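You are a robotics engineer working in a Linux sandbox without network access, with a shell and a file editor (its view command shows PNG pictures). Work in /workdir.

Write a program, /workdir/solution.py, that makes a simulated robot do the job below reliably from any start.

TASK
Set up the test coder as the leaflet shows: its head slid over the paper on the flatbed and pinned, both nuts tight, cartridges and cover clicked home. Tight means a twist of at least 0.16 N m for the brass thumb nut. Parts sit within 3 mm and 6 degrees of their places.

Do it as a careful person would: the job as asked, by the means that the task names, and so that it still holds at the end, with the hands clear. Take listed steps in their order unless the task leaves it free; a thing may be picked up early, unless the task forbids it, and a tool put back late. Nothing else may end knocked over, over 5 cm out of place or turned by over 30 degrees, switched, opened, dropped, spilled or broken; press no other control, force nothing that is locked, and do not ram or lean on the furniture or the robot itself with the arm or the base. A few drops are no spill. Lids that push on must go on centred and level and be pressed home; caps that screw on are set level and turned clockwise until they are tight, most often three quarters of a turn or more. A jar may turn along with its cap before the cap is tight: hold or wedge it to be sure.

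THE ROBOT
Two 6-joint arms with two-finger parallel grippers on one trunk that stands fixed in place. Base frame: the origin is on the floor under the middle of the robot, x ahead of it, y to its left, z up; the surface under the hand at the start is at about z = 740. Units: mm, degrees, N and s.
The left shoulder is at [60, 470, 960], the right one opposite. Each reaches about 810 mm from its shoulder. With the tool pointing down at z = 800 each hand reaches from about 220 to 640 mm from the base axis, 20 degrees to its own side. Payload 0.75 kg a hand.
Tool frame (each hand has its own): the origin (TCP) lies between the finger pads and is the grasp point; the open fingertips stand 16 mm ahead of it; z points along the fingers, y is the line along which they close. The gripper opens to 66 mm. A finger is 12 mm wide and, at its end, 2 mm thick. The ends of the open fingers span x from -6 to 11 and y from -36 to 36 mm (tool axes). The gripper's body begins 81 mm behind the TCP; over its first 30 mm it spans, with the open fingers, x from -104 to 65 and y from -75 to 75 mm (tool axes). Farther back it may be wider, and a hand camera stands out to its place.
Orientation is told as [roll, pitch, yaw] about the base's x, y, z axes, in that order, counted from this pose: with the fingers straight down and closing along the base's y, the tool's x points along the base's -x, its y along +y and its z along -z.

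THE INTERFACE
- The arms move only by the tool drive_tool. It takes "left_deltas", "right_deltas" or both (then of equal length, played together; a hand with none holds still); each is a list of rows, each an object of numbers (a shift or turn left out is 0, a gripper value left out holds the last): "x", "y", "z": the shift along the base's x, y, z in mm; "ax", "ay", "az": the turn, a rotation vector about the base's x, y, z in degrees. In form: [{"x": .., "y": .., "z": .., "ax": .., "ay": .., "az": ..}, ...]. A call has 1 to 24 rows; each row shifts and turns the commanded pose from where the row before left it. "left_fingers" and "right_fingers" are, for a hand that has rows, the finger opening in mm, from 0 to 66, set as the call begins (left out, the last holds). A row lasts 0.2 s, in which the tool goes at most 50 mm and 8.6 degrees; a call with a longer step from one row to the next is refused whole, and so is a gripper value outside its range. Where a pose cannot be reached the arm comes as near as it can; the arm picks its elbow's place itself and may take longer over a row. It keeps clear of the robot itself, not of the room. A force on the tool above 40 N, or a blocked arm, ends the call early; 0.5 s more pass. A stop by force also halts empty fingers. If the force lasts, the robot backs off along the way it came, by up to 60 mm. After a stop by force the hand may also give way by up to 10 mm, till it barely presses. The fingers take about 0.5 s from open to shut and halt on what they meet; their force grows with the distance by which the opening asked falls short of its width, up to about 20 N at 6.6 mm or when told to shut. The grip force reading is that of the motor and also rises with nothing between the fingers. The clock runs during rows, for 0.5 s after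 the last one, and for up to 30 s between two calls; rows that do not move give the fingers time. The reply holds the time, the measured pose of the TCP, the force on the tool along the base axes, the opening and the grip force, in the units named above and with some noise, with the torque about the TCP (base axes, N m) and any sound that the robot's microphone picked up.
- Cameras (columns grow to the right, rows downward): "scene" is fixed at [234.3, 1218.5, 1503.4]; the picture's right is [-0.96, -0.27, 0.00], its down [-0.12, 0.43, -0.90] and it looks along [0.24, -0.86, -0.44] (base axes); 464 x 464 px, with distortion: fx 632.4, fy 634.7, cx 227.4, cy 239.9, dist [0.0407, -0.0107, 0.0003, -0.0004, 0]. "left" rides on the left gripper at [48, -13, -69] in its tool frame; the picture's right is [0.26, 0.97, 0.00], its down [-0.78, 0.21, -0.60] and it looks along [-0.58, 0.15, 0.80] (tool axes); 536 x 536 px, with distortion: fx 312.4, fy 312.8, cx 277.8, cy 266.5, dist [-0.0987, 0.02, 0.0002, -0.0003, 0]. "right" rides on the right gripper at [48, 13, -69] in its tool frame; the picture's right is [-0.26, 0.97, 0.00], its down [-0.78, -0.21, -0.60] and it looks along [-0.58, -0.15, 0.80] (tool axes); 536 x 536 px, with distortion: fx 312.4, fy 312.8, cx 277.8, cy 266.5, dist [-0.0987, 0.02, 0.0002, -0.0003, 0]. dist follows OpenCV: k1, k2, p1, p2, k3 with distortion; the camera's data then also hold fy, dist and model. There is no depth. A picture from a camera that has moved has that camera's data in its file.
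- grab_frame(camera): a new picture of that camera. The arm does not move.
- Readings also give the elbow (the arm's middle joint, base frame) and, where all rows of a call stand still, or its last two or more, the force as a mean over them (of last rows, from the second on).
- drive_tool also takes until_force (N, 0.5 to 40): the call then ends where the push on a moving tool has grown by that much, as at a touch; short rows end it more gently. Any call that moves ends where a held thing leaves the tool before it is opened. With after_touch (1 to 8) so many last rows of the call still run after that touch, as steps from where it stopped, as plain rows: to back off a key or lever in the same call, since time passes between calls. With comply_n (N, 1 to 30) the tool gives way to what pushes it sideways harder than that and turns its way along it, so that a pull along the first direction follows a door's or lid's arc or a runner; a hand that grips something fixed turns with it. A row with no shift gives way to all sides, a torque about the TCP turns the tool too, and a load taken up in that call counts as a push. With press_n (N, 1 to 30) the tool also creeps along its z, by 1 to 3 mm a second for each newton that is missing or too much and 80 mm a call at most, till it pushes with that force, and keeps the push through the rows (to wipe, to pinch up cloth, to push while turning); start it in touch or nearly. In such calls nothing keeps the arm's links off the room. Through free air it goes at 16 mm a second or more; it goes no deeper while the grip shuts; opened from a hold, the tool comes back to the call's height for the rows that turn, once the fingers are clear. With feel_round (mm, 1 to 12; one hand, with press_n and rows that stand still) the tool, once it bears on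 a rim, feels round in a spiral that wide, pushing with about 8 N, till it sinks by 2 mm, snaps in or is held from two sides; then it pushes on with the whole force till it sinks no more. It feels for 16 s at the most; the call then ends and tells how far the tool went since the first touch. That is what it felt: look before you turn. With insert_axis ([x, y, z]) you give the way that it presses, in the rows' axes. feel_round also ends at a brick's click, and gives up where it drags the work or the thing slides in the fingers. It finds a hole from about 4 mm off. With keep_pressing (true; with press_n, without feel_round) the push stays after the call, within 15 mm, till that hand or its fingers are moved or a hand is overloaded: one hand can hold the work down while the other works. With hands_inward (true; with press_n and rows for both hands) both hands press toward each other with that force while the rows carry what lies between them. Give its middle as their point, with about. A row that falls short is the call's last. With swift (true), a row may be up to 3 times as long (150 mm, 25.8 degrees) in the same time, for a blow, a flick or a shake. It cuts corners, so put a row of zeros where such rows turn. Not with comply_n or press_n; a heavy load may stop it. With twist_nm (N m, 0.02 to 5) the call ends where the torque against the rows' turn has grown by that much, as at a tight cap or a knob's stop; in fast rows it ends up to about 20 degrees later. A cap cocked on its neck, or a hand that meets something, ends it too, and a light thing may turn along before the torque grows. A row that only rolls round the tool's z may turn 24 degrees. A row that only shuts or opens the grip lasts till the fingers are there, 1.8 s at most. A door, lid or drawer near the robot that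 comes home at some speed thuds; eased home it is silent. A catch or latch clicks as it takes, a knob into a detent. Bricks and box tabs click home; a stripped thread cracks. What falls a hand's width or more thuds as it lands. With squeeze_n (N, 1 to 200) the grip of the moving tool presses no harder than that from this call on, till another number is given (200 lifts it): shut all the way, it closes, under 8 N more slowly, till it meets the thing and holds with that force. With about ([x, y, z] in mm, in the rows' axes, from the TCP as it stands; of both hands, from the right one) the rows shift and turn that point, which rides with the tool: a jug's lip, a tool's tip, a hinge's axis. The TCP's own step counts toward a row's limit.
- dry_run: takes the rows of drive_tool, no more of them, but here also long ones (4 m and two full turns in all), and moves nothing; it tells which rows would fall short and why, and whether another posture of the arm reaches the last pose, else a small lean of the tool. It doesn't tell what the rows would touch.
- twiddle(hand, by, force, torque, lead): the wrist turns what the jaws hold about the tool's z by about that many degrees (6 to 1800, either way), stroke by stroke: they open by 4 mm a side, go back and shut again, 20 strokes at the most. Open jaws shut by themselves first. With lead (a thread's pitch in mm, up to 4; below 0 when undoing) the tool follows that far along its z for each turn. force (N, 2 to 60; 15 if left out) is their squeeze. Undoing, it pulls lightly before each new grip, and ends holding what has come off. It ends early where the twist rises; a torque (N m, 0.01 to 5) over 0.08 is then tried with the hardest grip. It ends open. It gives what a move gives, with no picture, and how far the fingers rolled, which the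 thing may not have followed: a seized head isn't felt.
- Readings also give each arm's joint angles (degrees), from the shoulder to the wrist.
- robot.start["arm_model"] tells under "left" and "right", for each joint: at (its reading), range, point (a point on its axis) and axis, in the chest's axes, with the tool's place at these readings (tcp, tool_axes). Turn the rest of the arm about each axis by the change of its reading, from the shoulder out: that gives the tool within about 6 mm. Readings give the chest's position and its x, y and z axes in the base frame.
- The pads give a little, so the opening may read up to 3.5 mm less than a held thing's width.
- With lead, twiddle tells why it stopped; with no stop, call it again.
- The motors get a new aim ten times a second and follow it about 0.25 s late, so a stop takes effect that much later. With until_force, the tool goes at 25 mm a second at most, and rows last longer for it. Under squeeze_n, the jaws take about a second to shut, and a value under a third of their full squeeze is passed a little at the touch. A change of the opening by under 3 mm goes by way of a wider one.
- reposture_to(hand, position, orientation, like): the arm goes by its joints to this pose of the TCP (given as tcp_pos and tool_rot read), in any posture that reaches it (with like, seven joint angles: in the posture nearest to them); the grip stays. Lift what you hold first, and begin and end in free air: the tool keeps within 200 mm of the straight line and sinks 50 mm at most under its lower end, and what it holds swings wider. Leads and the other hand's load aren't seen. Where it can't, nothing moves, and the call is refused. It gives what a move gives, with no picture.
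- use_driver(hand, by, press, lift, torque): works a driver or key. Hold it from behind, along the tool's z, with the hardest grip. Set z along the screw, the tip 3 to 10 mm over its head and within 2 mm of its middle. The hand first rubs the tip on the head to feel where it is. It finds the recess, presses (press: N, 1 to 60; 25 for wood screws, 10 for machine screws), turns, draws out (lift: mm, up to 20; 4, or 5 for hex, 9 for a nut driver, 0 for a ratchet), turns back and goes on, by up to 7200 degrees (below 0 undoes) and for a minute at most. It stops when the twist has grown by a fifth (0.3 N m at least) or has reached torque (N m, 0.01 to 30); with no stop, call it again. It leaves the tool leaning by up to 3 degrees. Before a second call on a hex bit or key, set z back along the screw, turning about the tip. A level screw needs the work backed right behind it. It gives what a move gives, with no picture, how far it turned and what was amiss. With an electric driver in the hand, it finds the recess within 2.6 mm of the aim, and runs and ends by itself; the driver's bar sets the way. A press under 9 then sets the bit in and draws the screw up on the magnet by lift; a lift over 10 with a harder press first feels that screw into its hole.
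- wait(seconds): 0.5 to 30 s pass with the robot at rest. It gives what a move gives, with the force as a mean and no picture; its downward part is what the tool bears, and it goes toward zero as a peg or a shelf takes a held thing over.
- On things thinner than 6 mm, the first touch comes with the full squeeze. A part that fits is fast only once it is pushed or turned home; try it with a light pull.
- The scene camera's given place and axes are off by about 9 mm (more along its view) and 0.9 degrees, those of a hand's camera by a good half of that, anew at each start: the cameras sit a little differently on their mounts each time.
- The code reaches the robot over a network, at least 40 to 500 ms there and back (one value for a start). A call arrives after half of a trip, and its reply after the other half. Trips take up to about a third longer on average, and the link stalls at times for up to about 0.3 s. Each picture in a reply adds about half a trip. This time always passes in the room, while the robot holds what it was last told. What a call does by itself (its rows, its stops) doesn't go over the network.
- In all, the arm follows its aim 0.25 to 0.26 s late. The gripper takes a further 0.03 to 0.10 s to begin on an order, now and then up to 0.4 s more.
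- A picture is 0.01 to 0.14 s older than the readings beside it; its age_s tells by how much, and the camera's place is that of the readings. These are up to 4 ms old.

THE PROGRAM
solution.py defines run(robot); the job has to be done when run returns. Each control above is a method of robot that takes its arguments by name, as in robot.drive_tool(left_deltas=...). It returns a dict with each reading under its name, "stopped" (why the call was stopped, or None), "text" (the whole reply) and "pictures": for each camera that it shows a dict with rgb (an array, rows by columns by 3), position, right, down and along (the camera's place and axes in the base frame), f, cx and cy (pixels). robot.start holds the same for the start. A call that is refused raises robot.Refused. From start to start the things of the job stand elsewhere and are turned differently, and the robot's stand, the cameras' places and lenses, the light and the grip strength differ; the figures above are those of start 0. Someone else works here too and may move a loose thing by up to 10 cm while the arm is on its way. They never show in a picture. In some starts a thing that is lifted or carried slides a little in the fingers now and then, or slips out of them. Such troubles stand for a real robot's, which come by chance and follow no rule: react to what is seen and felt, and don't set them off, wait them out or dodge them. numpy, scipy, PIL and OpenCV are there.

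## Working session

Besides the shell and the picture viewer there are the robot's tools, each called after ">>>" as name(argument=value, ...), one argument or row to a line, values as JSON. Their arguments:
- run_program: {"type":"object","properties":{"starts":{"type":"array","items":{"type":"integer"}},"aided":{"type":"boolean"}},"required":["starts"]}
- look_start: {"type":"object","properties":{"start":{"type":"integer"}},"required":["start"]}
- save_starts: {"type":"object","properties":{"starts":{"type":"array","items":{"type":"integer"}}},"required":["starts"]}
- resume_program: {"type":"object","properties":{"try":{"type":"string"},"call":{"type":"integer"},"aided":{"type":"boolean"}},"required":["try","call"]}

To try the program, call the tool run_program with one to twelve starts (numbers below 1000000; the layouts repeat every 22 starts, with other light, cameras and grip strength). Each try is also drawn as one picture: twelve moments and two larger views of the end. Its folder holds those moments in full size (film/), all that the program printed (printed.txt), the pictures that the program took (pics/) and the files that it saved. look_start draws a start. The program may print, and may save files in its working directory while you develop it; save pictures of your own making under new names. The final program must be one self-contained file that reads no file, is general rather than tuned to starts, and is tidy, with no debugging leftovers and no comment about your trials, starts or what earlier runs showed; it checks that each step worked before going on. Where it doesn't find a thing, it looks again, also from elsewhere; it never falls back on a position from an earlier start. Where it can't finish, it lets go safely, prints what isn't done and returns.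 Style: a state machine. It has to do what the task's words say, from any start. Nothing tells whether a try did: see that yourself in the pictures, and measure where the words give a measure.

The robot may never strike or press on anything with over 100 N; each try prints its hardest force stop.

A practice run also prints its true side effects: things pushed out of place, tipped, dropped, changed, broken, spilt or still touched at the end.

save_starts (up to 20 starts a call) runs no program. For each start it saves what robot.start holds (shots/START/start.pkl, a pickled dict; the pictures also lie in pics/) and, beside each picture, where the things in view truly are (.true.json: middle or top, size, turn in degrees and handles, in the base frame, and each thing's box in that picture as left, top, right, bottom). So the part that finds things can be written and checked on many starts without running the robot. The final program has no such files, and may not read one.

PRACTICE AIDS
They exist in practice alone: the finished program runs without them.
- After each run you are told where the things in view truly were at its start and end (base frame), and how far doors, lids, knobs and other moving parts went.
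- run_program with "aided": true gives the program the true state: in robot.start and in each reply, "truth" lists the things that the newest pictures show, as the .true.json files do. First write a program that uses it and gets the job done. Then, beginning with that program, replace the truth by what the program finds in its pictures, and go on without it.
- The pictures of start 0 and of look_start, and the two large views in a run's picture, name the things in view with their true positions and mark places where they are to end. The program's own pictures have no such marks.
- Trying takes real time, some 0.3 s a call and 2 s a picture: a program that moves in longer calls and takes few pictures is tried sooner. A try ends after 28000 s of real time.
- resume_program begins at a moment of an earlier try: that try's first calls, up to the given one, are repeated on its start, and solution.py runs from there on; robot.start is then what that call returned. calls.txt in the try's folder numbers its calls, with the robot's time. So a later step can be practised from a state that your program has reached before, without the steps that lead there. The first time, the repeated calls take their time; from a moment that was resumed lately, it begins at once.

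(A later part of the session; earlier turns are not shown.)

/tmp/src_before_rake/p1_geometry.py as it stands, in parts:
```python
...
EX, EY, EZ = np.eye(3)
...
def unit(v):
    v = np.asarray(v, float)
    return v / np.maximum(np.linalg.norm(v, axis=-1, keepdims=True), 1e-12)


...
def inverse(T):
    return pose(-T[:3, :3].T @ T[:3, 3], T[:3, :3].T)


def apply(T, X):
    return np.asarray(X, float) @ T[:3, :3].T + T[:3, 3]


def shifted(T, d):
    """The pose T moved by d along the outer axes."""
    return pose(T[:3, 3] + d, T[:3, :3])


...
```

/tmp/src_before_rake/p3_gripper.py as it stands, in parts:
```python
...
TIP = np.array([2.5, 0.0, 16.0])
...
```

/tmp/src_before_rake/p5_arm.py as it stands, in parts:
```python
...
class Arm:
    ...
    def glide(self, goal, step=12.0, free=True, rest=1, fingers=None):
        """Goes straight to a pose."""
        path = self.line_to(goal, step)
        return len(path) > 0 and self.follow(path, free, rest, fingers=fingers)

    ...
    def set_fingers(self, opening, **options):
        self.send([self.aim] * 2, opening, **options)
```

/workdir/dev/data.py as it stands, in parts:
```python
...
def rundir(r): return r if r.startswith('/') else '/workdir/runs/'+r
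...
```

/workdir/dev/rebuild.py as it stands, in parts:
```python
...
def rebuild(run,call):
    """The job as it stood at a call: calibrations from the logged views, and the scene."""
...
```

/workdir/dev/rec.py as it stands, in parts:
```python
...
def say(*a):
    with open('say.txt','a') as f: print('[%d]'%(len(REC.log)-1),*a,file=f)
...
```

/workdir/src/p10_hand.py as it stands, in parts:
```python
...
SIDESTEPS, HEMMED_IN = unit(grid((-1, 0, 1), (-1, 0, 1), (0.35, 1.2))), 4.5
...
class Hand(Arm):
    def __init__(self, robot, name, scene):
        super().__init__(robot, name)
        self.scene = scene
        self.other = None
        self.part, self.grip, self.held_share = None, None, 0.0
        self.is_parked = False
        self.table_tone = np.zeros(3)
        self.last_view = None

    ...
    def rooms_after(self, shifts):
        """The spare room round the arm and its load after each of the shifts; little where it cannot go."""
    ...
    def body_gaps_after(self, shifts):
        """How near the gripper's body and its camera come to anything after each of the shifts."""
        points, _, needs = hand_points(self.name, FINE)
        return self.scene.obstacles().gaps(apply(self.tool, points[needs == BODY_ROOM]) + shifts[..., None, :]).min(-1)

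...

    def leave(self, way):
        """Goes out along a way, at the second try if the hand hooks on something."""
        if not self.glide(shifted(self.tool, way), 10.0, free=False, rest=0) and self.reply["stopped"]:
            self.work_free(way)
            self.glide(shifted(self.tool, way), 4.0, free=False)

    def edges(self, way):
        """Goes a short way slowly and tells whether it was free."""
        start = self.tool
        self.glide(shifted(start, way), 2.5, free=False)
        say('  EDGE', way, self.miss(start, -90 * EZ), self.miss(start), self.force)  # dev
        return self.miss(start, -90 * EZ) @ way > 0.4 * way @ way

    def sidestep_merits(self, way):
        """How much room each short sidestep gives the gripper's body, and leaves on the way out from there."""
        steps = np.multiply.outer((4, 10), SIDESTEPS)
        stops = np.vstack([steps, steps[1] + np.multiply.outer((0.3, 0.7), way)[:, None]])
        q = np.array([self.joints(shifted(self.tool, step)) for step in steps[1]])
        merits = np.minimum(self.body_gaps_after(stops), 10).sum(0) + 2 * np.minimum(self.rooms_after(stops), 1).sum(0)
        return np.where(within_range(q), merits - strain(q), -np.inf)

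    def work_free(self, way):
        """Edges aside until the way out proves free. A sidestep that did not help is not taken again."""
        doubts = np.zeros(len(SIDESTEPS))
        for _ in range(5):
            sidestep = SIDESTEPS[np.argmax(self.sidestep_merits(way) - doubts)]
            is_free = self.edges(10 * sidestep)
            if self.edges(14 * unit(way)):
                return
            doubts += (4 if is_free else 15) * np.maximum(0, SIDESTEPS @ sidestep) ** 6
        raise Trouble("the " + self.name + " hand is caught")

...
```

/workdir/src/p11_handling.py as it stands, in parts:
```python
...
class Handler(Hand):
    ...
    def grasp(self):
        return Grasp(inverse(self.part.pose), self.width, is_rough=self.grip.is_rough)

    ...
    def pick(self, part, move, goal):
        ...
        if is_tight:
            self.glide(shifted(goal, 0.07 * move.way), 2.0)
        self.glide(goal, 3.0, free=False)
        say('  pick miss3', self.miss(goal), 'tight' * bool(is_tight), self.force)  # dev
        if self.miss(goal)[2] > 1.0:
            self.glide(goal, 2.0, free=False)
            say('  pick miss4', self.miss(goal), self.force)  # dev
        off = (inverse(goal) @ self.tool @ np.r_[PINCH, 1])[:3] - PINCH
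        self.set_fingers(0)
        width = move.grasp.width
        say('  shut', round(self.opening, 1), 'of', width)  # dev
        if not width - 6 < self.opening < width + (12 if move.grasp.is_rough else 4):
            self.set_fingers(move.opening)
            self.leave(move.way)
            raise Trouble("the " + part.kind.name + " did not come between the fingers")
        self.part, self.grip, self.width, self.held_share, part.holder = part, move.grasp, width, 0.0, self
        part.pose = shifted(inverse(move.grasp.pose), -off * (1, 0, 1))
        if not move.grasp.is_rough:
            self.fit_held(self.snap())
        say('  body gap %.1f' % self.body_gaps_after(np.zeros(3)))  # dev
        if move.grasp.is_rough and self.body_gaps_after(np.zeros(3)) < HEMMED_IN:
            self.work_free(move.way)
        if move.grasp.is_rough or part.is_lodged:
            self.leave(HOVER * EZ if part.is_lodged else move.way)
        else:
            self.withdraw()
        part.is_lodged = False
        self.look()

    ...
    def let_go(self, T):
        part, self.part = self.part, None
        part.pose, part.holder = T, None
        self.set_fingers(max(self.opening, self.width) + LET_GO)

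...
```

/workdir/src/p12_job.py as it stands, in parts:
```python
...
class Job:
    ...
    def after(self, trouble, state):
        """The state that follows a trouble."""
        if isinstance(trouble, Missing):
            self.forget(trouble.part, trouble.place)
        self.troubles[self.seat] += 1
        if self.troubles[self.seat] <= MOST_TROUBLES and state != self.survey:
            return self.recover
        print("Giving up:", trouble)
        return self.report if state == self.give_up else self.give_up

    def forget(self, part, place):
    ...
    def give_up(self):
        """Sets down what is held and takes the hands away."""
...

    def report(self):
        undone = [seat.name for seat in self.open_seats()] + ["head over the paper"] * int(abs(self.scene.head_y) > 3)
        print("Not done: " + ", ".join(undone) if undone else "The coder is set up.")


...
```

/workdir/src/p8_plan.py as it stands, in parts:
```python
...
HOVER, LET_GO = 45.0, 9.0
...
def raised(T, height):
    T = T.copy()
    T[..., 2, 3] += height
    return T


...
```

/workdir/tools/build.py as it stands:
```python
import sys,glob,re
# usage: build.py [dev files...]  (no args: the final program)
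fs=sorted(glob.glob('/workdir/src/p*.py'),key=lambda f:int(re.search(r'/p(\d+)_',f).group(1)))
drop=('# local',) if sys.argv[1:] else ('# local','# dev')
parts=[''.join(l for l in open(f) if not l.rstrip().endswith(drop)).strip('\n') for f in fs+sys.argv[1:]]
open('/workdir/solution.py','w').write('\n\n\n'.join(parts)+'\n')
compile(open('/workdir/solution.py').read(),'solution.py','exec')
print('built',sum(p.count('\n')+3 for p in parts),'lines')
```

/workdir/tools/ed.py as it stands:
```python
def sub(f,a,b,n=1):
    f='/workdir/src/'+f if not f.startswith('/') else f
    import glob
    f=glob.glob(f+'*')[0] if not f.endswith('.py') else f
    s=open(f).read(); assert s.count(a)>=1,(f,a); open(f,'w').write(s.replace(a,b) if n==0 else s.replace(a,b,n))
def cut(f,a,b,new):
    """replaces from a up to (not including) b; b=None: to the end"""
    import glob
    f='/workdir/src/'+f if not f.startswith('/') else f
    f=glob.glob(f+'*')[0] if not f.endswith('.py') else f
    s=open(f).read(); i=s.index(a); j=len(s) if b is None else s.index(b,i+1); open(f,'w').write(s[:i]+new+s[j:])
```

```bash
cd /workdir; PYTHONPATH=tools python3 - <<'EOF'
from ed import *
cut('p10_', "    def leave(self, way):", "    def edges(", '''    def leave(self, way):
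        """Goes out along a way; a hand that may hook on something first works itself free."""
        for _ in range(2):
            if self.is_hemmed_in:
                self.work_free(way)
            self.glide(shifted(self.tool, way), 10.0, free=False, rest=0)
            self.is_hemmed_in = bool(self.reply["stopped"])
            if not self.is_hemmed_in:
                return

''')
sub('p10_', '''            if self.edges(14 * unit(way)):
                return
''', '''            if self.edges(14 * unit(way)):
                self.is_hemmed_in = False
                return
''')
sub('p10_', "        self.is_parked = False\n        self.table_tone", "        self.is_parked, self.is_hemmed_in = False, False\n        self.table_tone")
sub('p11_', '''        say('  body gap %.1f' % self.body_gaps_after(np.zeros(3)))  # dev
        if move.grasp.is_rough and self.body_gaps_after(np.zeros(3)) < HEMMED_IN:
            self.work_free(move.way)
''', '')
sub('p11_', '''        self.set_fingers(0)
        width = move.grasp.width
''', '''        self.set_fingers(0)
        say('  body gap %.1f' % self.body_gaps_after(np.zeros(3)))  # dev
        self.is_hemmed_in = move.grasp.is_rough and self.body_gaps_after(np.zeros(3)) < HEMMED_IN
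        width = move.grasp.width
''')
sub('p12_', '''        return self.report if state == self.give_up else self.give_up
''', '''        return {self.give_up: self.release, self.release: self.report}.get(state, self.give_up)
''')
sub('p12_', '''    def report(self):''', '''    def release(self):
        """Where a held part cannot be carried anywhere, lowers it onto what lies below and lets go of it."""
        for hand in self.hands:
            if hand.part is not None:
                drops = np.arange(0, 300, 2.0)
                is_down = (hand.rooms_after(np.outer(drops, -EZ)) < 1) | (drops == drops[-1])
                hand.glide(raised(hand.tool, -drops[is_down.argmax()]), 3.0, free=False)
                hand.let_go(hand.tool @ hand.part.pose)
        return self.give_up()

    def report(self):''')
EOF
cat > tools/t_side.py <<'EOF'
import sys,re; sys.path.insert(0,'/workdir/dev')
from rebuild import *
for run in sys.argv[1:]:
    lines=open(rundir(run)+'/say.txt').read().splitlines(); cur=None
    for l in lines:
        m=re.match(r'\[(\d+)\] FETCH (.*) (left|right) cost .* rough .*\[(.*)\]\s*$',l)
        if m: cur=(m[2],m[3],np.array(m[4].split(),float))
        elif 'FETCH' in l: cur=None
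        m=re.match(r'\[(\d+)\]   shut',l)
        if m and cur:
            c=int(m[1]); job,log,vs,M=rebuild(run,c); h=job.hands[cur[1]=='right']; sc=job.scene
            p=min((p for p in sc.parts if p.kind.name==cur[0]),key=lambda p:np.linalg.norm(p.middle-apply(h.tool,TIP)))
            p.pose=inverse(h.tool)@p.pose; p.holder=h; h.part=p
            way=HOVER*unit(np.r_[cur[2][6:],1]); me=h.sidestep_merits(way); o=np.argsort(-me)[:3]
            print(run,c,cur[0],cur[1],'gap %.1f'%h.body_gaps_after(np.zeros(3)),'way',unit(way).round(1),[(SIDESTEPS[k].round(1).tolist(),round(me[k])) for k in o if np.isfinite(me[k])],'gap after %.1f'%h.body_gaps_after(10*SIDESTEPS[o[0]])); cur=None
EOF
python3 tools/build.py dev/rec.py; cd tools; timeout 550 python3 t_side.py $(cd ../runs; ls -d 028_*) 2>&1 | cut -c1-220
```

```text
built 2805 lines
028_start101 314 lock pin right gap 11.1 way [ 0.3 -0.1  1. ] [([-0.5, -0.5, 0.6], 48), ([-0.9, 0.0, 0.3], 48), ([-0.6, 0.0, 0.8], 48)] gap after 16.4
028_start101 476 cover left gap 30.0 way [0.  0.1 1. ] [([-0.9, 0.0, 0.3], 48), ([-0.7, 0.7, 0.2], 48), ([-0.5, 0.5, 0.6], 48)] gap after 30.0
028_start102 291 lock pin right gap 6.4 way [ 0.1 -0.3  1. ] [([0.0, -0.6, 0.8], 38), ([0.0, -0.9, 0.3], 37), ([0.0, 0.0, 1.0], 37)] gap after 6.4
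028_start104 467 cover left gap 23.3 way [-0.1 -0.1  1. ] [([-0.9, 0.0, 0.3], 48), ([-0.5, 0.5, 0.6], 48), ([-0.6, 0.0, 0.8], 48)] gap after 19.7
028_start106 344 lock pin left gap 3.6 way [-0.   0.2  1. ] [([0.7, 0.7, 0.2], 43), ([0.5, 0.5, 0.6], 42), ([0.0, 0.9, 0.3], 37)] gap after 10.5
028_start114 486 black cartridge left gap 5.6 way [0.  0.3 1. ] [([0.0, 0.0, 1.0], 43), ([0.0, 0.0, 1.0], 43), ([0.0, 0.6, 0.8], 41)] gap after 9.0
028_start88 434 red cartridge left gap 7.3 way [0.  0.1 1. ] [([0.0, 0.6, 0.8], 48), ([0.0, 0.9, 0.3], 48), ([-0.5, 0.5, 0.6], 48)] gap after 13.7
028_start90 62 paper guide right gap 20.9 way [-0.1  0.   1. ] [([-0.7, -0.7, 0.2], 48), ([-0.5, -0.5, 0.6], 48), ([-0.9, 0.0, 0.3], 48)] gap after 18.7
028_start90 406 red cartridge right gap 7.4 way [ 0. -0.  1.] [([0.0, -0.9, 0.3], 48), ([0.0, -0.6, 0.8], 48), ([0.5, -0.5, 0.6], 47)] gap after 11.8
028_start91 318 lock pin right gap 2.0 way [ 0.4 -0.4  0.8] [([0.0, 0.0, 1.0], 33), ([0.0, 0.0, 1.0], 33), ([0.0, -0.6, 0.8], 30)] gap after 3.8
028_start92 424 black cartridge left gap 20.7 way [-0.1  0.6  0.8] [([-0.9, 0.0, 0.3], 48), ([-0.6, 0.0, 0.8], 48), ([-0.5, 0.5, 0.6], 48)] gap after 24.0
028_start94 404 red cartridge left gap 7.0 way [0.  0.2 1. ] [([0.5, 0.5, 0.6], 46), ([0.6, 0.0, 0.8], 46), ([0.7, 0.7, 0.2], 45)] gap after 12.4
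028_start95 307 lock pin left gap 2.2 way [0.5 0.5 0.8] [([0.7, 0.7, 0.2], 28), ([0.6, 0.0, 0.8], 23), ([0.5, 0.5, 0.6], 19)] gap after 6.0
```

>>> run_program(
  starts=[95,117,139,161,183,113,135,128,124,136,158,92],
  aided=true,
)

```text
start 95: the program ran to its end; ended at 1192 s after 493 calls; force stops 0; side effects: none; picture: runs/029_start95/film.png
truly, at the start (base frame, mm): paper guide middle [351.0, -349.0, 748.0], turned -162.0 degrees; paper guide middle [626.0, -230.0, 748.0], turned -37.0 degrees; hold-down roller middle [462.0, -300.0, 760.0], turned -90.0 degrees; lock pin middle [598.0, 33.0, 750.0], turned -124.0 degrees; photo eye middle [331.0, -447.0, 764.0], turned 20.0 degrees; brass thumb nut middle [359.0, -226.0, 748.0], turned -127.0 degrees; brass thumb nut middle [309.0, -258.0, 748.0], turned -177.0 degrees; print cartridge middle [504.0, 229.0, 770.0], turned 174.0 degrees; print cartridge middle [437.0, 243.0, 770.0], turned 76.0 degrees; print cartridge middle [385.0, 346.0, 770.0], turned -110.0 degrees; head cover middle [539.0, 311.0, 765.0], turned 1.0 degrees; coder head middle [474.0, 97.0, 807.0], slid to 0.0 (shut 0.0, open 215.0)
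truly, at the end (base frame, mm): paper guide middle [361.0, 10.0, 770.0], turned 90.0 degrees; paper guide middle [361.0, -110.0, 770.0], turned -90.0 degrees; hold-down roller middle [302.0, -50.0, 773.0], turned -90.0 degrees; lock pin middle [788.0, -32.0, 750.0], turned 160.0 degrees; photo eye middle [331.0, -447.0, 764.0], turned 20.0 degrees; brass thumb nut middle [345.0, 11.0, 786.0], turned -41.0 degrees; brass thumb nut middle [345.0, -111.0, 786.0], turned -25.0 degrees; print cartridge middle [504.0, 229.0, 770.0], turned 174.0 degrees; print cartridge middle [437.0, 243.0, 770.0], turned 76.0 degrees; print cartridge middle [385.0, 346.0, 770.0], turned -110.0 degrees; head cover middle [539.0, 311.0, 765.0], turned 1.0 degrees
truly, parts that move: coder head slides from 0 (shut) to 215 (open) mm: 0 at the start, 0 to 144.7 on the way, 144.7 at the end
Giving up: the lock pin is not to be found
Not done: lock pin, black cartridge, blue cartridge, red cartridge, cover, photo eye
calls 494 pics 141 real 1884 cpu 374

start 117: the program ran to its end; ended at 1579 s after 671 calls; force stops 0; side effects: none; picture: runs/029_start117/film.png
truly, at the start (base frame, mm): paper guide middle [351.0, -349.0, 748.0], turned -162.0 degrees; paper guide middle [626.0, -230.0, 748.0], turned -37.0 degrees; hold-down roller middle [462.0, -300.0, 760.0], turned -90.0 degrees; lock pin middle [598.0, 33.0, 750.0], turned -124.0 degrees; photo eye middle [331.0, -447.0, 764.0], turned 20.0 degrees; brass thumb nut middle [359.0, -226.0, 748.0], turned -127.0 degrees; brass thumb nut middle [309.0, -258.0, 748.0], turned -177.0 degrees; print cartridge middle [504.0, 229.0, 770.0], turned 174.0 degrees; print cartridge middle [437.0, 243.0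, 770.0], turned 76.0 degrees; print cartridge middle [385.0, 346.0, 770.0], turned -110.0 degrees; head cover middle [539.0, 311.0, 765.0], turned 1.0 degrees; coder head middle [474.0, 97.0, 807.0], slid to 0.0 (shut 0.0, open 215.0)
truly, at the end (base frame, mm): paper guide middle [361.0, 11.0, 770.0], turned 90.0 degrees; paper guide middle [361.0, -110.0, 770.0], turned -90.0 degrees; hold-down roller middle [303.0, -50.0, 773.0], turned 90.0 degrees; photo eye middle [434.0, 7.0, 806.0], turned 7.0 degrees; brass thumb nut middle [345.0, 11.0, 786.0], turned -87.0 degrees; brass thumb nut middle [345.0, -111.0, 786.0], turned -37.0 degrees; head cover middle [434.0, -50.0, 833.0], turned 90.0 degrees
truly, parts that move: coder head slides from 0 (shut) to 215 (open) mm: 0 at the start, 0 to 147.1 on the way, 145 at the end
The coder is set up.
calls 672 pics 153 real 2084 cpu 339

start 139: the program ran to its end; ended at 1208 s after 569 calls; force stops 0; side effects: none; picture: runs/029_start139/film.png
truly, at the start (base frame, mm): paper guide middle [351.0, -349.0, 748.0], turned -162.0 degrees; paper guide middle [626.0, -230.0, 748.0], turned -37.0 degrees; hold-down roller middle [462.0, -300.0, 760.0], turned -90.0 degrees; lock pin middle [598.0, 33.0, 750.0], turned -124.0 degrees; photo eye middle [331.0, -447.0, 764.0], turned 20.0 degrees; brass thumb nut middle [359.0, -226.0, 748.0], turned -127.0 degrees; brass thumb nut middle [309.0, -258.0, 748.0], turned -177.0 degrees; print cartridge middle [504.0, 229.0, 770.0], turned 174.0 degrees; print cartridge middle [437.0, 243.0, 770.0], turned 76.0 degrees; print cartridge middle [385.0, 346.0, 770.0], turned -110.0 degrees; head cover middle [539.0, 311.0, 765.0], turned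 1.0 degrees; coder head middle [474.0, 97.0, 807.0], slid to 0.0 (shut 0.0, open 215.0)
truly, at the end (base frame, mm): paper guide middle [361.0, 12.0, 770.0], turned 90.0 degrees; paper guide middle [361.0, -111.0, 770.0], turned 90.0 degrees; hold-down roller middle [303.0, -50.0, 773.0], turned 90.0 degrees; lock pin middle [514.0, -50.0, 858.0], turned 43.0 degrees; photo eye middle [434.0, 7.0, 806.0], turned 11.0 degrees; brass thumb nut middle [345.0, 11.0, 786.0], turned 47.0 degrees; brass thumb nut middle [345.0, -111.0, 786.0], turned -39.0 degrees; head cover middle [434.0, -50.0, 833.0], turned 90.0 degrees
truly, parts that move: coder head slides from 0 (shut) to 215 (open) mm: 0 at the start, 0 to 147.5 on the way, 144.9 at the end
The coder is set up.
calls 570 pics 122 real 1637 cpu 218

start 161: the program ran to its end; ended at 1137 s after 479 calls; force stops 0; side effects: none; picture: runs/029_start161/film.png
truly, at the start (base frame, mm): paper guide middle [351.0, -349.0, 748.0], turned -162.0 degrees; paper guide middle [626.0, -230.0, 748.0], turned -37.0 degrees; hold-down roller middle [462.0, -300.0, 760.0], turned -90.0 degrees; lock pin middle [598.0, 33.0, 750.0], turned -124.0 degrees; photo eye middle [331.0, -447.0, 764.0], turned 20.0 degrees; brass thumb nut middle [359.0, -226.0, 748.0], turned -127.0 degrees; brass thumb nut middle [309.0, -258.0, 748.0], turned -177.0 degrees; print cartridge middle [504.0, 229.0, 770.0], turned 174.0 degrees; print cartridge middle [437.0, 243.0, 770.0], turned 76.0 degrees; print cartridge middle [385.0, 346.0, 770.0], turned -110.0 degrees; head cover middle [539.0, 311.0, 765.0], turned 1.0 degrees; coder head middle [474.0, 97.0, 807.0], slid to 0.0 (shut 0.0, open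 215.0)
truly, at the end (base frame, mm): paper guide middle [362.0, 12.0, 770.0], turned 90.0 degrees; paper guide middle [361.0, -112.0, 770.0], turned 90.0 degrees; hold-down roller middle [304.0, -49.0, 773.0], turned 90.0 degrees; lock pin middle [515.0, -50.0, 858.0], turned -141.0 degrees; photo eye middle [434.0, 7.0, 806.0], turned 47.0 degrees; brass thumb nut middle [345.0, -111.0, 786.0], turned -107.0 degrees; brass thumb nut middle [345.0, 11.0, 786.0], turned -32.0 degrees; head cover middle [434.0, -50.0, 833.0], turned 90.0 degrees
truly, parts that move: coder head slides from 0 (shut) to 215 (open) mm: 0 at the start, 0 to 146.5 on the way, 145.1 at the end
The coder is set up.
calls 480 pics 107 real 1545 cpu 206

start 183: the program ran to its end; ended at 1161 s after 444 calls; force stops 0; side effects: none; picture: runs/029_start183/film.png
truly, at the start (base frame, mm): paper guide middle [351.0, -349.0, 748.0], turned -162.0 degrees; paper guide middle [626.0, -230.0, 748.0], turned -37.0 degrees; hold-down roller middle [462.0, -300.0, 760.0], turned -90.0 degrees; photo eye middle [331.0, -447.0, 764.0], turned 20.0 degrees; brass thumb nut middle [359.0, -226.0, 748.0], turned -127.0 degrees; brass thumb nut middle [309.0, -258.0, 748.0], turned -177.0 degrees; print cartridge middle [504.0, 229.0, 770.0], turned 174.0 degrees; print cartridge middle [437.0, 243.0, 770.0], turned 76.0 degrees; print cartridge middle [385.0, 346.0, 770.0], turned -110.0 degrees; head cover middle [539.0, 311.0, 765.0], turned 1.0 degrees; coder head middle [474.0, 97.0, 807.0], slid to 0.0 (shut 0.0, open 215.0)
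truly, at the end (base frame, mm): paper guide middle [362.0, 12.0, 770.0], turned -90.0 degrees; paper guide middle [361.0, -110.0, 770.0], turned -90.0 degrees; hold-down roller middle [303.0, -50.0, 773.0], turned -90.0 degrees; lock pin middle [598.0, 33.0, 750.0], turned -124.0 degrees; photo eye middle [331.0, -447.0, 764.0], turned 20.0 degrees; brass thumb nut middle [345.0, -111.0, 786.0], turned -1.0 degrees; print cartridge middle [385.0, 346.0, 770.0], turned -110.0 degrees; head cover middle [539.0, 311.0, 765.0], turned 1.0 degrees
truly, parts that move: coder head slides from 0 (shut) to 215 (open) mm: 0 at the start, 0 to 145.1 on the way, 145.1 at the end
Giving up: the lock pin is not where it was
Not done: lock pin, black cartridge, blue cartridge, red cartridge, cover, photo eye
calls 445 pics 111 real 1863 cpu 377

start 113: the program ran to its end; ended at 2400 s after 763 calls; force stops 0; side effects: none; picture: runs/029_start113/film.png
truly, at the start (base frame, mm): paper guide middle [602.0, -327.0, 748.0], turned 93.0 degrees; paper guide middle [392.0, -374.0, 748.0], turned 104.0 degrees; hold-down roller middle [462.0, -450.0, 760.0], turned -90.0 degrees; lock pin middle [600.0, -93.0, 750.0], turned 141.0 degrees; photo eye middle [333.0, -417.0, 764.0], turned -99.0 degrees; brass thumb nut middle [396.0, -518.0, 748.0], turned -112.0 degrees; brass thumb nut middle [679.0, -498.0, 748.0], turned -164.0 degrees; print cartridge middle [550.0, 103.0, 770.0], turned 32.0 degrees; print cartridge middle [348.0, 102.0, 770.0], turned -26.0 degrees; print cartridge middle [672.0, -112.0, 770.0], turned 87.0 degrees; head cover middle [432.0, 259.0, 765.0], turned -137.0 degrees; coder head middle [474.0, -53.0, 807.0],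 slid to 0.0 (shut 0.0, open 215.0)
truly, at the end (base frame, mm): paper guide middle [362.0, -260.0, 770.0], turned -90.0 degrees; paper guide middle [361.0, -139.0, 770.0], turned -90.0 degrees; hold-down roller middle [302.0, -200.0, 773.0], turned -90.0 degrees; lock pin middle [514.0, -200.0, 858.0], turned 59.0 degrees; photo eye middle [333.0, -417.0, 764.0], turned -99.0 degrees; brass thumb nut middle [345.0, -139.0, 786.0], turned 68.0 degrees; brass thumb nut middle [345.0, -261.0, 786.0], turned 32.0 degrees; print cartridge middle [434.0, -176.0, 805.0], turned 90.0 degrees; print cartridge middle [434.0, -200.0, 804.0], turned -90.0 degrees; print cartridge middle [434.0, -224.0, 805.0], turned -90.0 degrees; head cover middle [390.0, -66.0, 787.0], turned 170.0 degrees; coder head middle [474.0, -198.0, 807.0], slid to 144.9 (shut 0.0, open 215.0)
truly, parts that move: coder head slides from 0 (shut) to 215 (open) mm: 0 at the start, 0 to 145.3 on the way, 144.9 at the end
Giving up: the cover cannot be taken where it seems to lie
Not done: cover, photo eye
calls 764 pics 201 real 3280 cpu 1362

start 135: the program ran to its end; ended at 1154 s after 560 calls; force stops 0; side effects: none; picture: runs/029_start135/film.png
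truly, at the start (base frame, mm): paper guide middle [602.0, -327.0, 748.0], turned 93.0 degrees; paper guide middle [392.0, -374.0, 748.0], turned 104.0 degrees; hold-down roller middle [462.0, -450.0, 760.0], turned -90.0 degrees; lock pin middle [600.0, -93.0, 750.0], turned 141.0 degrees; photo eye middle [333.0, -417.0, 764.0], turned -99.0 degrees; brass thumb nut middle [396.0, -518.0, 748.0], turned -112.0 degrees; brass thumb nut middle [679.0, -498.0, 748.0], turned -164.0 degrees; print cartridge middle [550.0, 103.0, 770.0], turned 32.0 degrees; print cartridge middle [348.0, 102.0, 770.0], turned -26.0 degrees; print cartridge middle [672.0, -112.0, 770.0], turned 87.0 degrees; head cover middle [432.0, 259.0, 765.0], turned -137.0 degrees; coder head middle [474.0, -53.0, 807.0], slid to 0.0 (shut 0.0, open 215.0)
truly, at the end (base frame, mm): paper guide middle [362.0, -261.0, 770.0], turned -90.0 degrees; paper guide middle [361.0, -139.0, 770.0], turned -90.0 degrees; hold-down roller middle [303.0, -201.0, 773.0], turned -90.0 degrees; lock pin middle [514.0, -200.0, 858.0], turned -22.0 degrees; photo eye middle [435.0, -143.0, 806.0], turned -99.0 degrees; brass thumb nut middle [345.0, -139.0, 786.0], turned -136.0 degrees; brass thumb nut middle [345.0, -261.0, 786.0], turned 140.0 degrees; head cover middle [434.0, -200.0, 833.0], turned 90.0 degrees; coder head middle [474.0, -198.0, 807.0], slid to 145.1 (shut 0.0, open 215.0)
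truly, parts that move: coder head slides from 0 (shut) to 215 (open) mm: 0 at the start, 0 to 145.2 on the way, 145.1 at the end
The coder is set up.
calls 561 pics 121 real 1491 cpu 188

start 128: the program ran to its end; ended at 1171 s after 527 calls; force stops 0; side effects: none; picture: runs/029_start128/film.png
truly, at the start (base frame, mm): paper guide middle [396.0, -293.0, 748.0], turned 86.0 degrees; paper guide middle [412.0, -177.0, 748.0], turned -107.0 degrees; hold-down roller middle [512.0, -150.0, 760.0], turned -90.0 degrees; lock pin middle [668.0, 297.0, 750.0], turned -37.0 degrees; photo eye middle [477.0, -293.0, 764.0], turned -30.0 degrees; brass thumb nut middle [304.0, 119.0, 748.0], turned 156.0 degrees; brass thumb nut middle [363.0, -80.0, 748.0], turned 126.0 degrees; print cartridge middle [518.0, 409.0, 770.0], turned 167.0 degrees; print cartridge middle [413.0, 556.0, 770.0], turned -179.0 degrees; print cartridge middle [638.0, 360.0, 770.0], turned -170.0 degrees; head cover middle [423.0, 469.0, 765.0], turned -88.0 degrees; coder head middle [524.0, 247.0, 807.0], slid to 0.0 (shut 0.0, open 215.0)
truly, at the end (base frame, mm): paper guide middle [410.0, 38.0, 770.0], turned -89.0 degrees; paper guide middle [411.0, 160.0, 770.0], turned 90.0 degrees; hold-down roller middle [353.0, 100.0, 773.0], turned -90.0 degrees; lock pin middle [565.0, 100.0, 858.0], turned -22.0 degrees; photo eye middle [484.0, 157.0, 806.0], turned 58.0 degrees; brass thumb nut middle [395.0, 161.0, 786.0], turned 49.0 degrees; brass thumb nut middle [395.0, 39.0, 786.0], turned 119.0 degrees; head cover middle [484.0, 100.0, 833.0], turned 90.0 degrees
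truly, parts that move: coder head slides from 0 (shut) to 215 (open) mm: 0 at the start, 0 to 145.5 on the way, 144.9 at the end
The coder is set up.
calls 528 pics 116 real 1504 cpu 207

start 124: the program ran to its end; ended at 1241 s after 537 calls; force stops 0; side effects: none; picture: runs/029_start124/film.png
truly, at the start (base frame, mm): paper guide middle [647.0, -210.0, 748.0], turned 4.0 degrees; paper guide middle [377.0, -408.0, 748.0], turned -66.0 degrees; hold-down roller middle [462.0, -350.0, 760.0], turned -90.0 degrees; photo eye middle [275.0, -236.0, 764.0], turned -32.0 degrees; brass thumb nut middle [545.0, -463.0, 748.0], turned -121.0 degrees; brass thumb nut middle [295.0, -321.0, 748.0], turned -102.0 degrees; print cartridge middle [398.0, 169.0, 770.0], turned 123.0 degrees; print cartridge middle [318.0, 367.0, 770.0], turned -60.0 degrees; print cartridge middle [499.0, 179.0, 770.0], turned 26.0 degrees; head cover middle [356.0, 269.0, 765.0], turned -153.0 degrees; coder head middle [474.0, 47.0, 807.0], slid to 0.0 (shut 0.0, open 215.0)
truly, at the end (base frame, mm): paper guide middle [361.0, -161.0, 770.0], turned 90.0 degrees; paper guide middle [360.0, -39.0, 770.0], turned -90.0 degrees; hold-down roller middle [304.0, -100.0, 773.0], turned 90.0 degrees; lock pin middle [515.0, -100.0, 858.0], turned 97.0 degrees; photo eye middle [434.0, -43.0, 806.0], turned 14.0 degrees; brass thumb nut middle [345.0, -39.0, 786.0], turned 21.0 degrees; brass thumb nut middle [345.0, -161.0, 786.0], turned 47.0 degrees; head cover middle [434.0, -100.0, 833.0], turned 90.0 degrees
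truly, parts that move: coder head slides from 0 (shut) to 215 (open) mm: 0 at the start, 0 to 145.3 on the way, 145.1 at the end
The coder is set up.
calls 538 pics 117 real 1536 cpu 193

start 136: the program ran to its end; ended at 1482 s after 613 calls; force stops 0; side effects: none; picture: runs/029_start136/film.png
truly, at the start (base frame, mm): paper guide middle [325.0, -268.0, 748.0], turned 82.0 degrees; paper guide middle [409.0, -325.0, 748.0], turned 59.0 degrees; hold-down roller middle [512.0, -350.0, 760.0], turned -90.0 degrees; lock pin middle [642.0, -364.0, 750.0], turned -85.0 degrees; photo eye middle [695.0, -438.0, 764.0], turned 158.0 degrees; brass thumb nut middle [382.0, -532.0, 748.0], turned 44.0 degrees; brass thumb nut middle [391.0, -383.0, 748.0], turned 36.0 degrees; print cartridge middle [641.0, 19.0, 770.0], turned 82.0 degrees; print cartridge middle [378.0, 245.0, 770.0], turned 151.0 degrees; print cartridge middle [498.0, 328.0, 770.0], turned -130.0 degrees; head cover middle [542.0, 201.0, 765.0], turned -9.0 degrees; coder head middle [524.0, 47.0, 807.0], slid to 0.0 (shut 0.0, open 215.0)
truly, at the end (base frame, mm): paper guide middle [411.0, -39.0, 770.0], turned 90.0 degrees; paper guide middle [412.0, -160.0, 770.0], turned 89.0 degrees; hold-down roller middle [353.0, -100.0, 773.0], turned 90.0 degrees; lock pin middle [564.0, -100.0, 858.0], turned 61.0 degrees; photo eye middle [484.0, -42.0, 806.0], turned -98.0 degrees; brass thumb nut middle [395.0, -161.0, 786.0], turned -67.0 degrees; brass thumb nut middle [395.0, -39.0, 786.0], turned -95.0 degrees; head cover middle [484.0, -100.0, 833.0], turned 90.0 degrees
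truly, parts that move: coder head slides from 0 (shut) to 215 (open) mm: 0 at the start, 0 to 145.4 on the way, 144.8 at the end
The coder is set up.
calls 614 pics 133 real 2047 cpu 422

start 158: the program ran to its end; ended at 1518 s after 660 calls; force stops 0; side effects: none; picture: runs/029_start158/film.png
truly, at the start (base frame, mm): paper guide middle [325.0, -268.0, 748.0], turned 82.0 degrees; paper guide middle [409.0, -325.0, 748.0], turned 59.0 degrees; hold-down roller middle [512.0, -350.0, 760.0], turned -90.0 degrees; lock pin middle [642.0, -364.0, 750.0], turned -85.0 degrees; photo eye middle [695.0, -438.0, 764.0], turned 158.0 degrees; brass thumb nut middle [382.0, -532.0, 748.0], turned 44.0 degrees; brass thumb nut middle [391.0, -383.0, 748.0], turned 36.0 degrees; print cartridge middle [641.0, 19.0, 770.0], turned 82.0 degrees; print cartridge middle [378.0, 245.0, 770.0], turned 151.0 degrees; print cartridge middle [498.0, 328.0, 770.0], turned -130.0 degrees; head cover middle [542.0, 201.0, 765.0], turned -9.0 degrees; coder head middle [524.0, 47.0, 807.0], slid to 0.0 (shut 0.0, open 215.0)
truly, at the end (base frame, mm): paper guide middle [410.0, -40.0, 770.0], turned 90.0 degrees; paper guide middle [411.0, -161.0, 770.0], turned 90.0 degrees; hold-down roller middle [353.0, -100.0, 773.0], turned -90.0 degrees; lock pin middle [565.0, -100.0, 858.0], turned 105.0 degrees; photo eye middle [484.0, -44.0, 806.0], turned -122.0 degrees; brass thumb nut middle [395.0, -161.0, 786.0], turned 7.0 degrees; brass thumb nut middle [395.0, -39.0, 786.0], turned -111.0 degrees; head cover middle [484.0, -100.0, 833.0], turned 90.0 degrees
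truly, parts that move: coder head slides from 0 (shut) to 215 (open) mm: 0 at the start, 0 to 145.7 on the way, 145.2 at the end
The coder is set up.
calls 661 pics 142 real 2155 cpu 406

start 92: the program ran to its end; ended at 1453 s after 582 calls; force stops 0; side effects: none; picture: runs/029_start92/film.png
truly, at the start (base frame, mm): paper guide middle [325.0, -268.0, 748.0], turned 82.0 degrees; paper guide middle [409.0, -325.0, 748.0], turned 59.0 degrees; hold-down roller middle [512.0, -350.0, 760.0], turned -90.0 degrees; lock pin middle [642.0, -364.0, 750.0], turned -85.0 degrees; photo eye middle [695.0, -438.0, 764.0], turned 158.0 degrees; brass thumb nut middle [382.0, -532.0, 748.0], turned 44.0 degrees; brass thumb nut middle [391.0, -383.0, 748.0], turned 36.0 degrees; print cartridge middle [641.0, 19.0, 770.0], turned 82.0 degrees; print cartridge middle [378.0, 245.0, 770.0], turned 151.0 degrees; print cartridge middle [498.0, 328.0, 770.0], turned -130.0 degrees; head cover middle [542.0, 201.0, 765.0], turned -9.0 degrees; coder head middle [524.0, 47.0, 807.0], slid to 0.0 (shut 0.0, open 215.0)
truly, at the end (base frame, mm): paper guide middle [411.0, -40.0, 770.0], turned -89.0 degrees; paper guide middle [412.0, -161.0, 770.0], turned 91.0 degrees; hold-down roller middle [352.0, -101.0, 773.0], turned 90.0 degrees; lock pin middle [564.0, -100.0, 858.0], turned 89.0 degrees; photo eye middle [484.0, -43.0, 806.0], turned -112.0 degrees; brass thumb nut middle [395.0, -39.0, 786.0], turned -10.0 degrees; brass thumb nut middle [395.0, -161.0, 786.0], turned -109.0 degrees; head cover middle [484.0, -100.0, 833.0], turned 90.0 degrees
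truly, parts that move: coder head slides from 0 (shut) to 215 (open) mm: 0 at the start, 0 to 145.3 on the way, 145.1 at the end
The coder is set up.
calls 583 pics 124 real 1800 cpu 252
```

```bash
cd /workdir; for s in 95 117 139 161; do echo == $s; awk '/FETCH lock pin/{f=1} /FIT lock pin/{exit} f' runs/029_start$s/say.txt | grep -v -E "STATE|orient" | cut -c1-170 | head -42; done
```

```text
== 95
[330] FETCH lock pin left cost 23.0 13.0 rough width 8.0 lean 37 [198.3  83.7   9.9] [  8.1 -17.8 -32.5   4.5   3.8  13.9   0.5   0.6]
[332]    sees lock pin 0.35 0.76 54 [-0.9  1.3 -0.  -0.   0.   0.4]
[332] TROUBLE the lock pin is not where it was
[335]    head 0.00 0 [0.  0.4 0.  0.  0.  0. ]
[341] found [('lock pin', array([198.3,  83. ,   9.9]), np.float64(-5.705196082821379e-06))]
[341] FETCH lock pin left cost 24.0 14.0 rough width 8.0 lean 37 [198.3  83.    9.9] [  6.1 -20.3 -31.2   3.7   4.   16.6   0.5   0.5]
[343]    sees lock pin 0.69 0.74 60 [-0.4  2.  -0.  -0.  -0.   1.3]
[347]   pick miss3 [5.9 3.9 5.3] tight [1.9 1.8 1.6]
[348]   pick miss4 [4.  2.3 2.9] [2.3 1.1 2. ]
[349]   body gap 1.2
[349]   shut 5.9 of 8.0
[350]   EDGE [6.4 0.  7.7] [ 3.1 -1.3  3.1] [ 2.9 -1.   2.8] [-12.5   8.4  -4.6]
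[351]   EDGE [ 6.2  5.3 11.4] [ 0.1 -0.6  1.9] [-0.3  0.4  1.2] [ -4.2  -1.1 -25.4]
[352]   EDGE [6.9 6.9 2.4] [ 1.3 -0.2  0.9] [ 1.1 -0.3  0.9] [-9.6  5.9 -2.7]
[353]   EDGE [ 6.2  5.3 11.4] [ 1.9 -3.2 15.2] [ 1.5 -4.3 15.7] [-0.7 -0.2 -3.4]
[355]    askew 0.47 67 [ 4.7 -0.9  2.7 -2.4 -0.6 -6.3] flat would be [ 1.4  0.  -7.8]
[355] REST cost 9.3 [  14.4  190.1   32.8  112.2   27.  -112.2] lean 36
[356]     REPLY ['heard: thud', 'stopped in row 15 (left hand): the held thing left the tool; the commanded pose is now the measured one']
[356] TROUBLE the lock pin is not where it was
[359]    head 0.96 23 [-0.1  0.5 -0.1 -0.   0.   0. ]
[410]    tumbled [361.9  71.5  46. ] None
[410]    tumbled [366.9  56.5  32. ] None
[410]    tumbled [366.9  11.5  46. ] None
[436]    tumbled [366.9   6.5  32. ] ('0.33 0.41 65', array([390. ,  24. ,   1.4,   3.9, -37.6,  50. ]))
[436] TROUBLE the lock pin is not to be found
[438]    head 0.00 0 [0.  0.4 0.  0.  0.  0. ]
[464]    tumbled [366.9  56.5  32. ] None
[464]    tumbled [356.9  71.5  46. ] None
[464]    tumbled [366.9   6.5  46. ] None
[490]    tumbled [366.9   6.5  32. ] ('0.43 0.58 89', array([387.8, -12.1,   2.7, -51.4,  28.2,  85.9]))
[490]    tumbled [341.9  71.5  46. ] None
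[490] TROUBLE the lock pin is not to be found
== 117
[321] FETCH lock pin left cost 22.8 12.8 rough width 8.0 lean 37 [198.8  84.2   9.9] [  5.2 -18.3 -32.7   2.8   4.   14.2   0.4   0.3]
[323]    sees lock pin 0.39 0.84 56 [-1.5 -0.9  0.  -0.  -0.  -2.3]
[323] TROUBLE the lock pin is not where it was
[326]    head 0.00 0 [0.  0.2 0.  0.  0.  0. ]
[334] found [('lock pin', array([198.5,  83.6,   9.9]), np.float64(2.1552436265431126e-05))]
[334] FETCH lock pin left cost 23.6 13.6 rough width 8.0 lean 37 [198.5  83.6   9.9] [ 11.4 -18.1 -33.   -0.5   1.5   6.    0.7   0.6]
[336]    sees lock pin 0.38 0.83 56 [-0.7  0.5  0.  -0.  -0.  -0.4]
[336] TROUBLE the lock pin is not where it was
[339]    head 0.00 0 [0.  0.2 0.  0.  0.  0. ]
[347] found [('lock pin', array([198.5,  84. ,   9.9]), np.float64(-6.881021305539627e-07))]
[347] FETCH lock pin left cost 22.9 12.9 rough width 8.0 lean 38 [198.5  84.    9.9] [  9.1 -21.1 -32.    2.2   3.6   8.9   0.4   0.5]
[349]    sees lock pin 0.39 0.83 57 [-0.6  0.2  0.  -0.  -0.  -0.5]
[349] TROUBLE the lock pin is not where it was
[352]    head 0.00 0 [0.  0.2 0.  0.  0.  0. ]
[360] found [('lock pin', array([198.6,  83.7,   9.9]), np.float64(-7.282740720972504e-06))]
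[360] FETCH lock pin left cost 23.7 13.7 rough width 8.0 lean 38 [198.6  83.7   9.9] [ 11.2 -18.2 -33.5  -0.2   2.2   9.3   0.7   0.7]
[362]    sees lock pin 0.38 0.82 52 [-0.6  0.1  0.  -0.  -0.  -0.8]
[362] TROUBLE the lock pin is not where it was
[365]    head 0.00 0 [0.  0.2 0.  0.  0.  0. ]
[373] found [('lock pin', array([198.5,  83.7,   9.9]), np.float64(3.694676863926208e-05))]
[373] FETCH lock pin left cost 22.9 12.9 rough width 8.0 lean 37 [198.5  83.7   9.9] [  8.1 -18.4 -32.8   1.9   2.8  10.    0.5   0.4]
[375]    sees lock pin 0.38 0.81 58 [-0.2  0.2  0.  -0.  -0.  -0.4]
[375] TROUBLE the lock pin is not where it was
[378]    head 0.00 0 [0.  0.2 0.  0.  0.  0. ]
[384] found [('lock pin', array([198.6,  83.8,   9.9]), np.float64(1.385522100159215e-05))]
[384] FETCH lock pin left cost 22.9 12.9 rough width 8.0 lean 38 [198.6  83.8   9.9] [  7.2 -19.7 -33.    3.2   4.   12.2   0.4   0.3]
[386]    sees lock pin 0.78 0.84 62 [-0.7  0.5 -0.  -0.  -0.  -0.3]
[390]   pick miss3 [ 0.  -0.3 -0.7] tight [-4.5  3.5  2.9]
[391]   body gap 3.0
[391]   shut 6.6 of 8.0
[392]   EDGE [6.9 6.9 2.4] [6.1 4.8 1.9] [6.1 4.7 2. ] [-7.6  4.9  3.1]
[393]   EDGE [ 5.1  3.9 12.4] [4.6 2.6 8.9] [4.2 2.8 8.6] [ 8.8 -6.5 -5.1]
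[395]    askew 0.86 66 [-1.  -0.4 -0.1 -3.6  0.  -5.4] flat would be [ 0.   0.  -8.3]
[395] REST cost 9.6 [  42.9  163.4   32.8  112.3   26.9 -112.3] lean 38
[397]    askew 0.85 67 [-0.8 -0.3  0.2 -3.8  0.3 -5.7] flat would be [ 0.   0.  -8.3]
[399]   set down [ 1.  -0.4  0.4]
[401] FETCH lock pin right cost 6.9 3.4 direct width 20 lean 45 [ 21.6 151.5  32.8] 
[404]    sees lock pin 0.77 0.80 70 [-2.4  4.6 -0.1  0.  -0.  -1. ]
[408]   pick miss3 [-0.1  1.4  0.3] tight [ -4.2 -10.8   3.3]
[409]   body gap 25.6
[409]   shut 18.9 of 20
[410]    held  0.71 36 [ 0.3  0.  -0.2  0.   0.   0. ] foot [-0.2  0.  -0.1]
== 139
[309] FETCH lock pin left cost 23.2 13.2 rough width 8.0 lean 39 [199.   84.3   9.9] [  6.7 -19.5 -34.1   0.6   1.8   6.2   0.5   0.3]
[311]    sees lock pin 0.37 0.83 60 [-1.9 -0.6 -0.  -0.  -0.  -2.3]
[311] TROUBLE the lock pin is not where it was
[314]    head 0.00 0 [0.  0.3 0.  0.  0.  0. ]
[322] found [('lock pin', array([198.6,  83.6,   9.9]), np.float64(1.3397756852551322e-05))]
[322] FETCH lock pin left cost 24.5 14.5 rough width 8.0 lean 39 [198.6  83.6   9.9] [  5.6 -23.1 -31.7   0.8   2.    6.9   0.7   0.5]
[324]    sees lock pin 0.73 0.80 69 [-1.   0.3 -0.  -0.  -0.  -0.8]
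[328]   pick miss3 [ 1.7 -0.5  2.9] tight [11.2 -5.4 -3.8]
[329]   pick miss4 [ 1.2 -0.5  3. ] [ 3.7 -1.8 -1.3]
[330]   body gap 3.0
[330]   shut 6.5 of 8.0
[331]   EDGE [6.9 6.9 2.4] [6.9 5.  4.1] [7.1 4.8 4.4] [-11.8   6.9   3.3]
[332]   EDGE [ 7.3  5.5 10.6] [ 7.6  3.6 12.9] [ 7.7  3.4 13.1] [ 1.3  0.1 -3.3]
[334]    askew 0.90 64 [ 3.6 -0.3  1.7 -2.4  0.4 -3.9] flat would be [-8.5  0.  -0.4]
[334] REST cost 9.4 [-33.6 131.1  32.8 -67.1  70.7  67.1] lean 40
[336]    askew 0.85 64 [ 3.8 -0.3  1.6 -2.5  0.6 -4.2] flat would be [-8.5  0.  -0.4]
[338]   set down [-0.4 -0.6  0.5]
[340] FETCH lock pin left cost 6.9 3.4 direct width 20 lean 45 [-32.8 155.5  32.8] 
[342]    sees lock pin 0.75 0.78 65 [ 2.4 -0.8  0.   0.  -0.   0.4]
[346]   pick miss3 [ 0.9  0.2 -0.4] tight [-3.2  3.1  2.6]
[347]   body gap 23.8
[347]   shut 18.3 of 20
[348]    held  0.66 33 [-0.9  0.  -0.6 -0.   0.  -0. ] foot [-0.4  0.  -0.4]
== 161
[282] FETCH lock pin left cost 22.9 12.9 rough width 8.0 lean 37 [198.7  84.1   9.9] [  6.  -17.1 -32.7   3.9   3.7  15.3   0.5   0.6]
[284]    sees lock pin 0.38 0.83 55 [-1.6 -1.2 -0.  -0.  -0.  -2.2]
[284] TROUBLE the lock pin is not where it was
[287]    head 0.00 0 [0.  0.3 0.  0.  0.  0. ]
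[295] found [('lock pin', array([198.2,  82.9,   9.9]), np.float64(9.661670616032981e-05))]
[295] FETCH lock pin left cost 24.0 14.0 rough width 8.0 lean 36 [198.2  82.9   9.9] [ 11.  -16.9 -32.7   5.2   3.5  15.4   0.5   0.5]
[297]    sees lock pin 0.78 0.85 59 [-0.   1.4 -0.  -0.  -0.   1.9]
[301]   pick miss3 [0.3 0.5 1. ] tight [ 4.4 -3.1  0.1]
[302]   body gap 3.1
[302]   shut 6.4 of 8.0
[303]   EDGE [6.9 6.9 2.4] [6.2 3.1 7.1] [6.5 2.5 7.6] [-7.7  5.1  2.3]
[304]   EDGE [ 6.1  5.3 11.5] [ 5.5  2.4 11.5] [ 5.2  2.5 11.4] [ 0.8 -0.8 -4.8]
[306]    askew 0.88 69 [  0.4  -0.3   0.9  -4.3  -1.9 -10.3] flat would be [-4.4  0.  -9.8]
[306] REST cost 9.1 [  42.4  161.8   32.8  112.2   27.  -112.2] lean 37
[308]    askew 0.84 69 [ 0.5 -0.4  1.3 -5.1 -1.8 -9.6] flat would be [-4.4  0.  -9.8]
[310]   set down [ 0.5 -1.4  0. ]
[312] FETCH lock pin right cost 6.9 3.4 direct width 20 lean 45 [ 20.6 149.   32.8] 
[315]    sees lock pin 0.78 0.81 71 [-0.4  2.7 -0.1  0.  -0.  -0.9]
[319]   pick miss3 [ 0.3 -1.8 -0.1] tight [-2.8 -9.6  3.3]
[320]   body gap 18.7
[320]   shut 18.1 of 20
[321]    held  0.77 33 [ 0.2 -0.   0.5 -0.  -0.  -0. ] foot [ 0.6 -0.   0.2]
```

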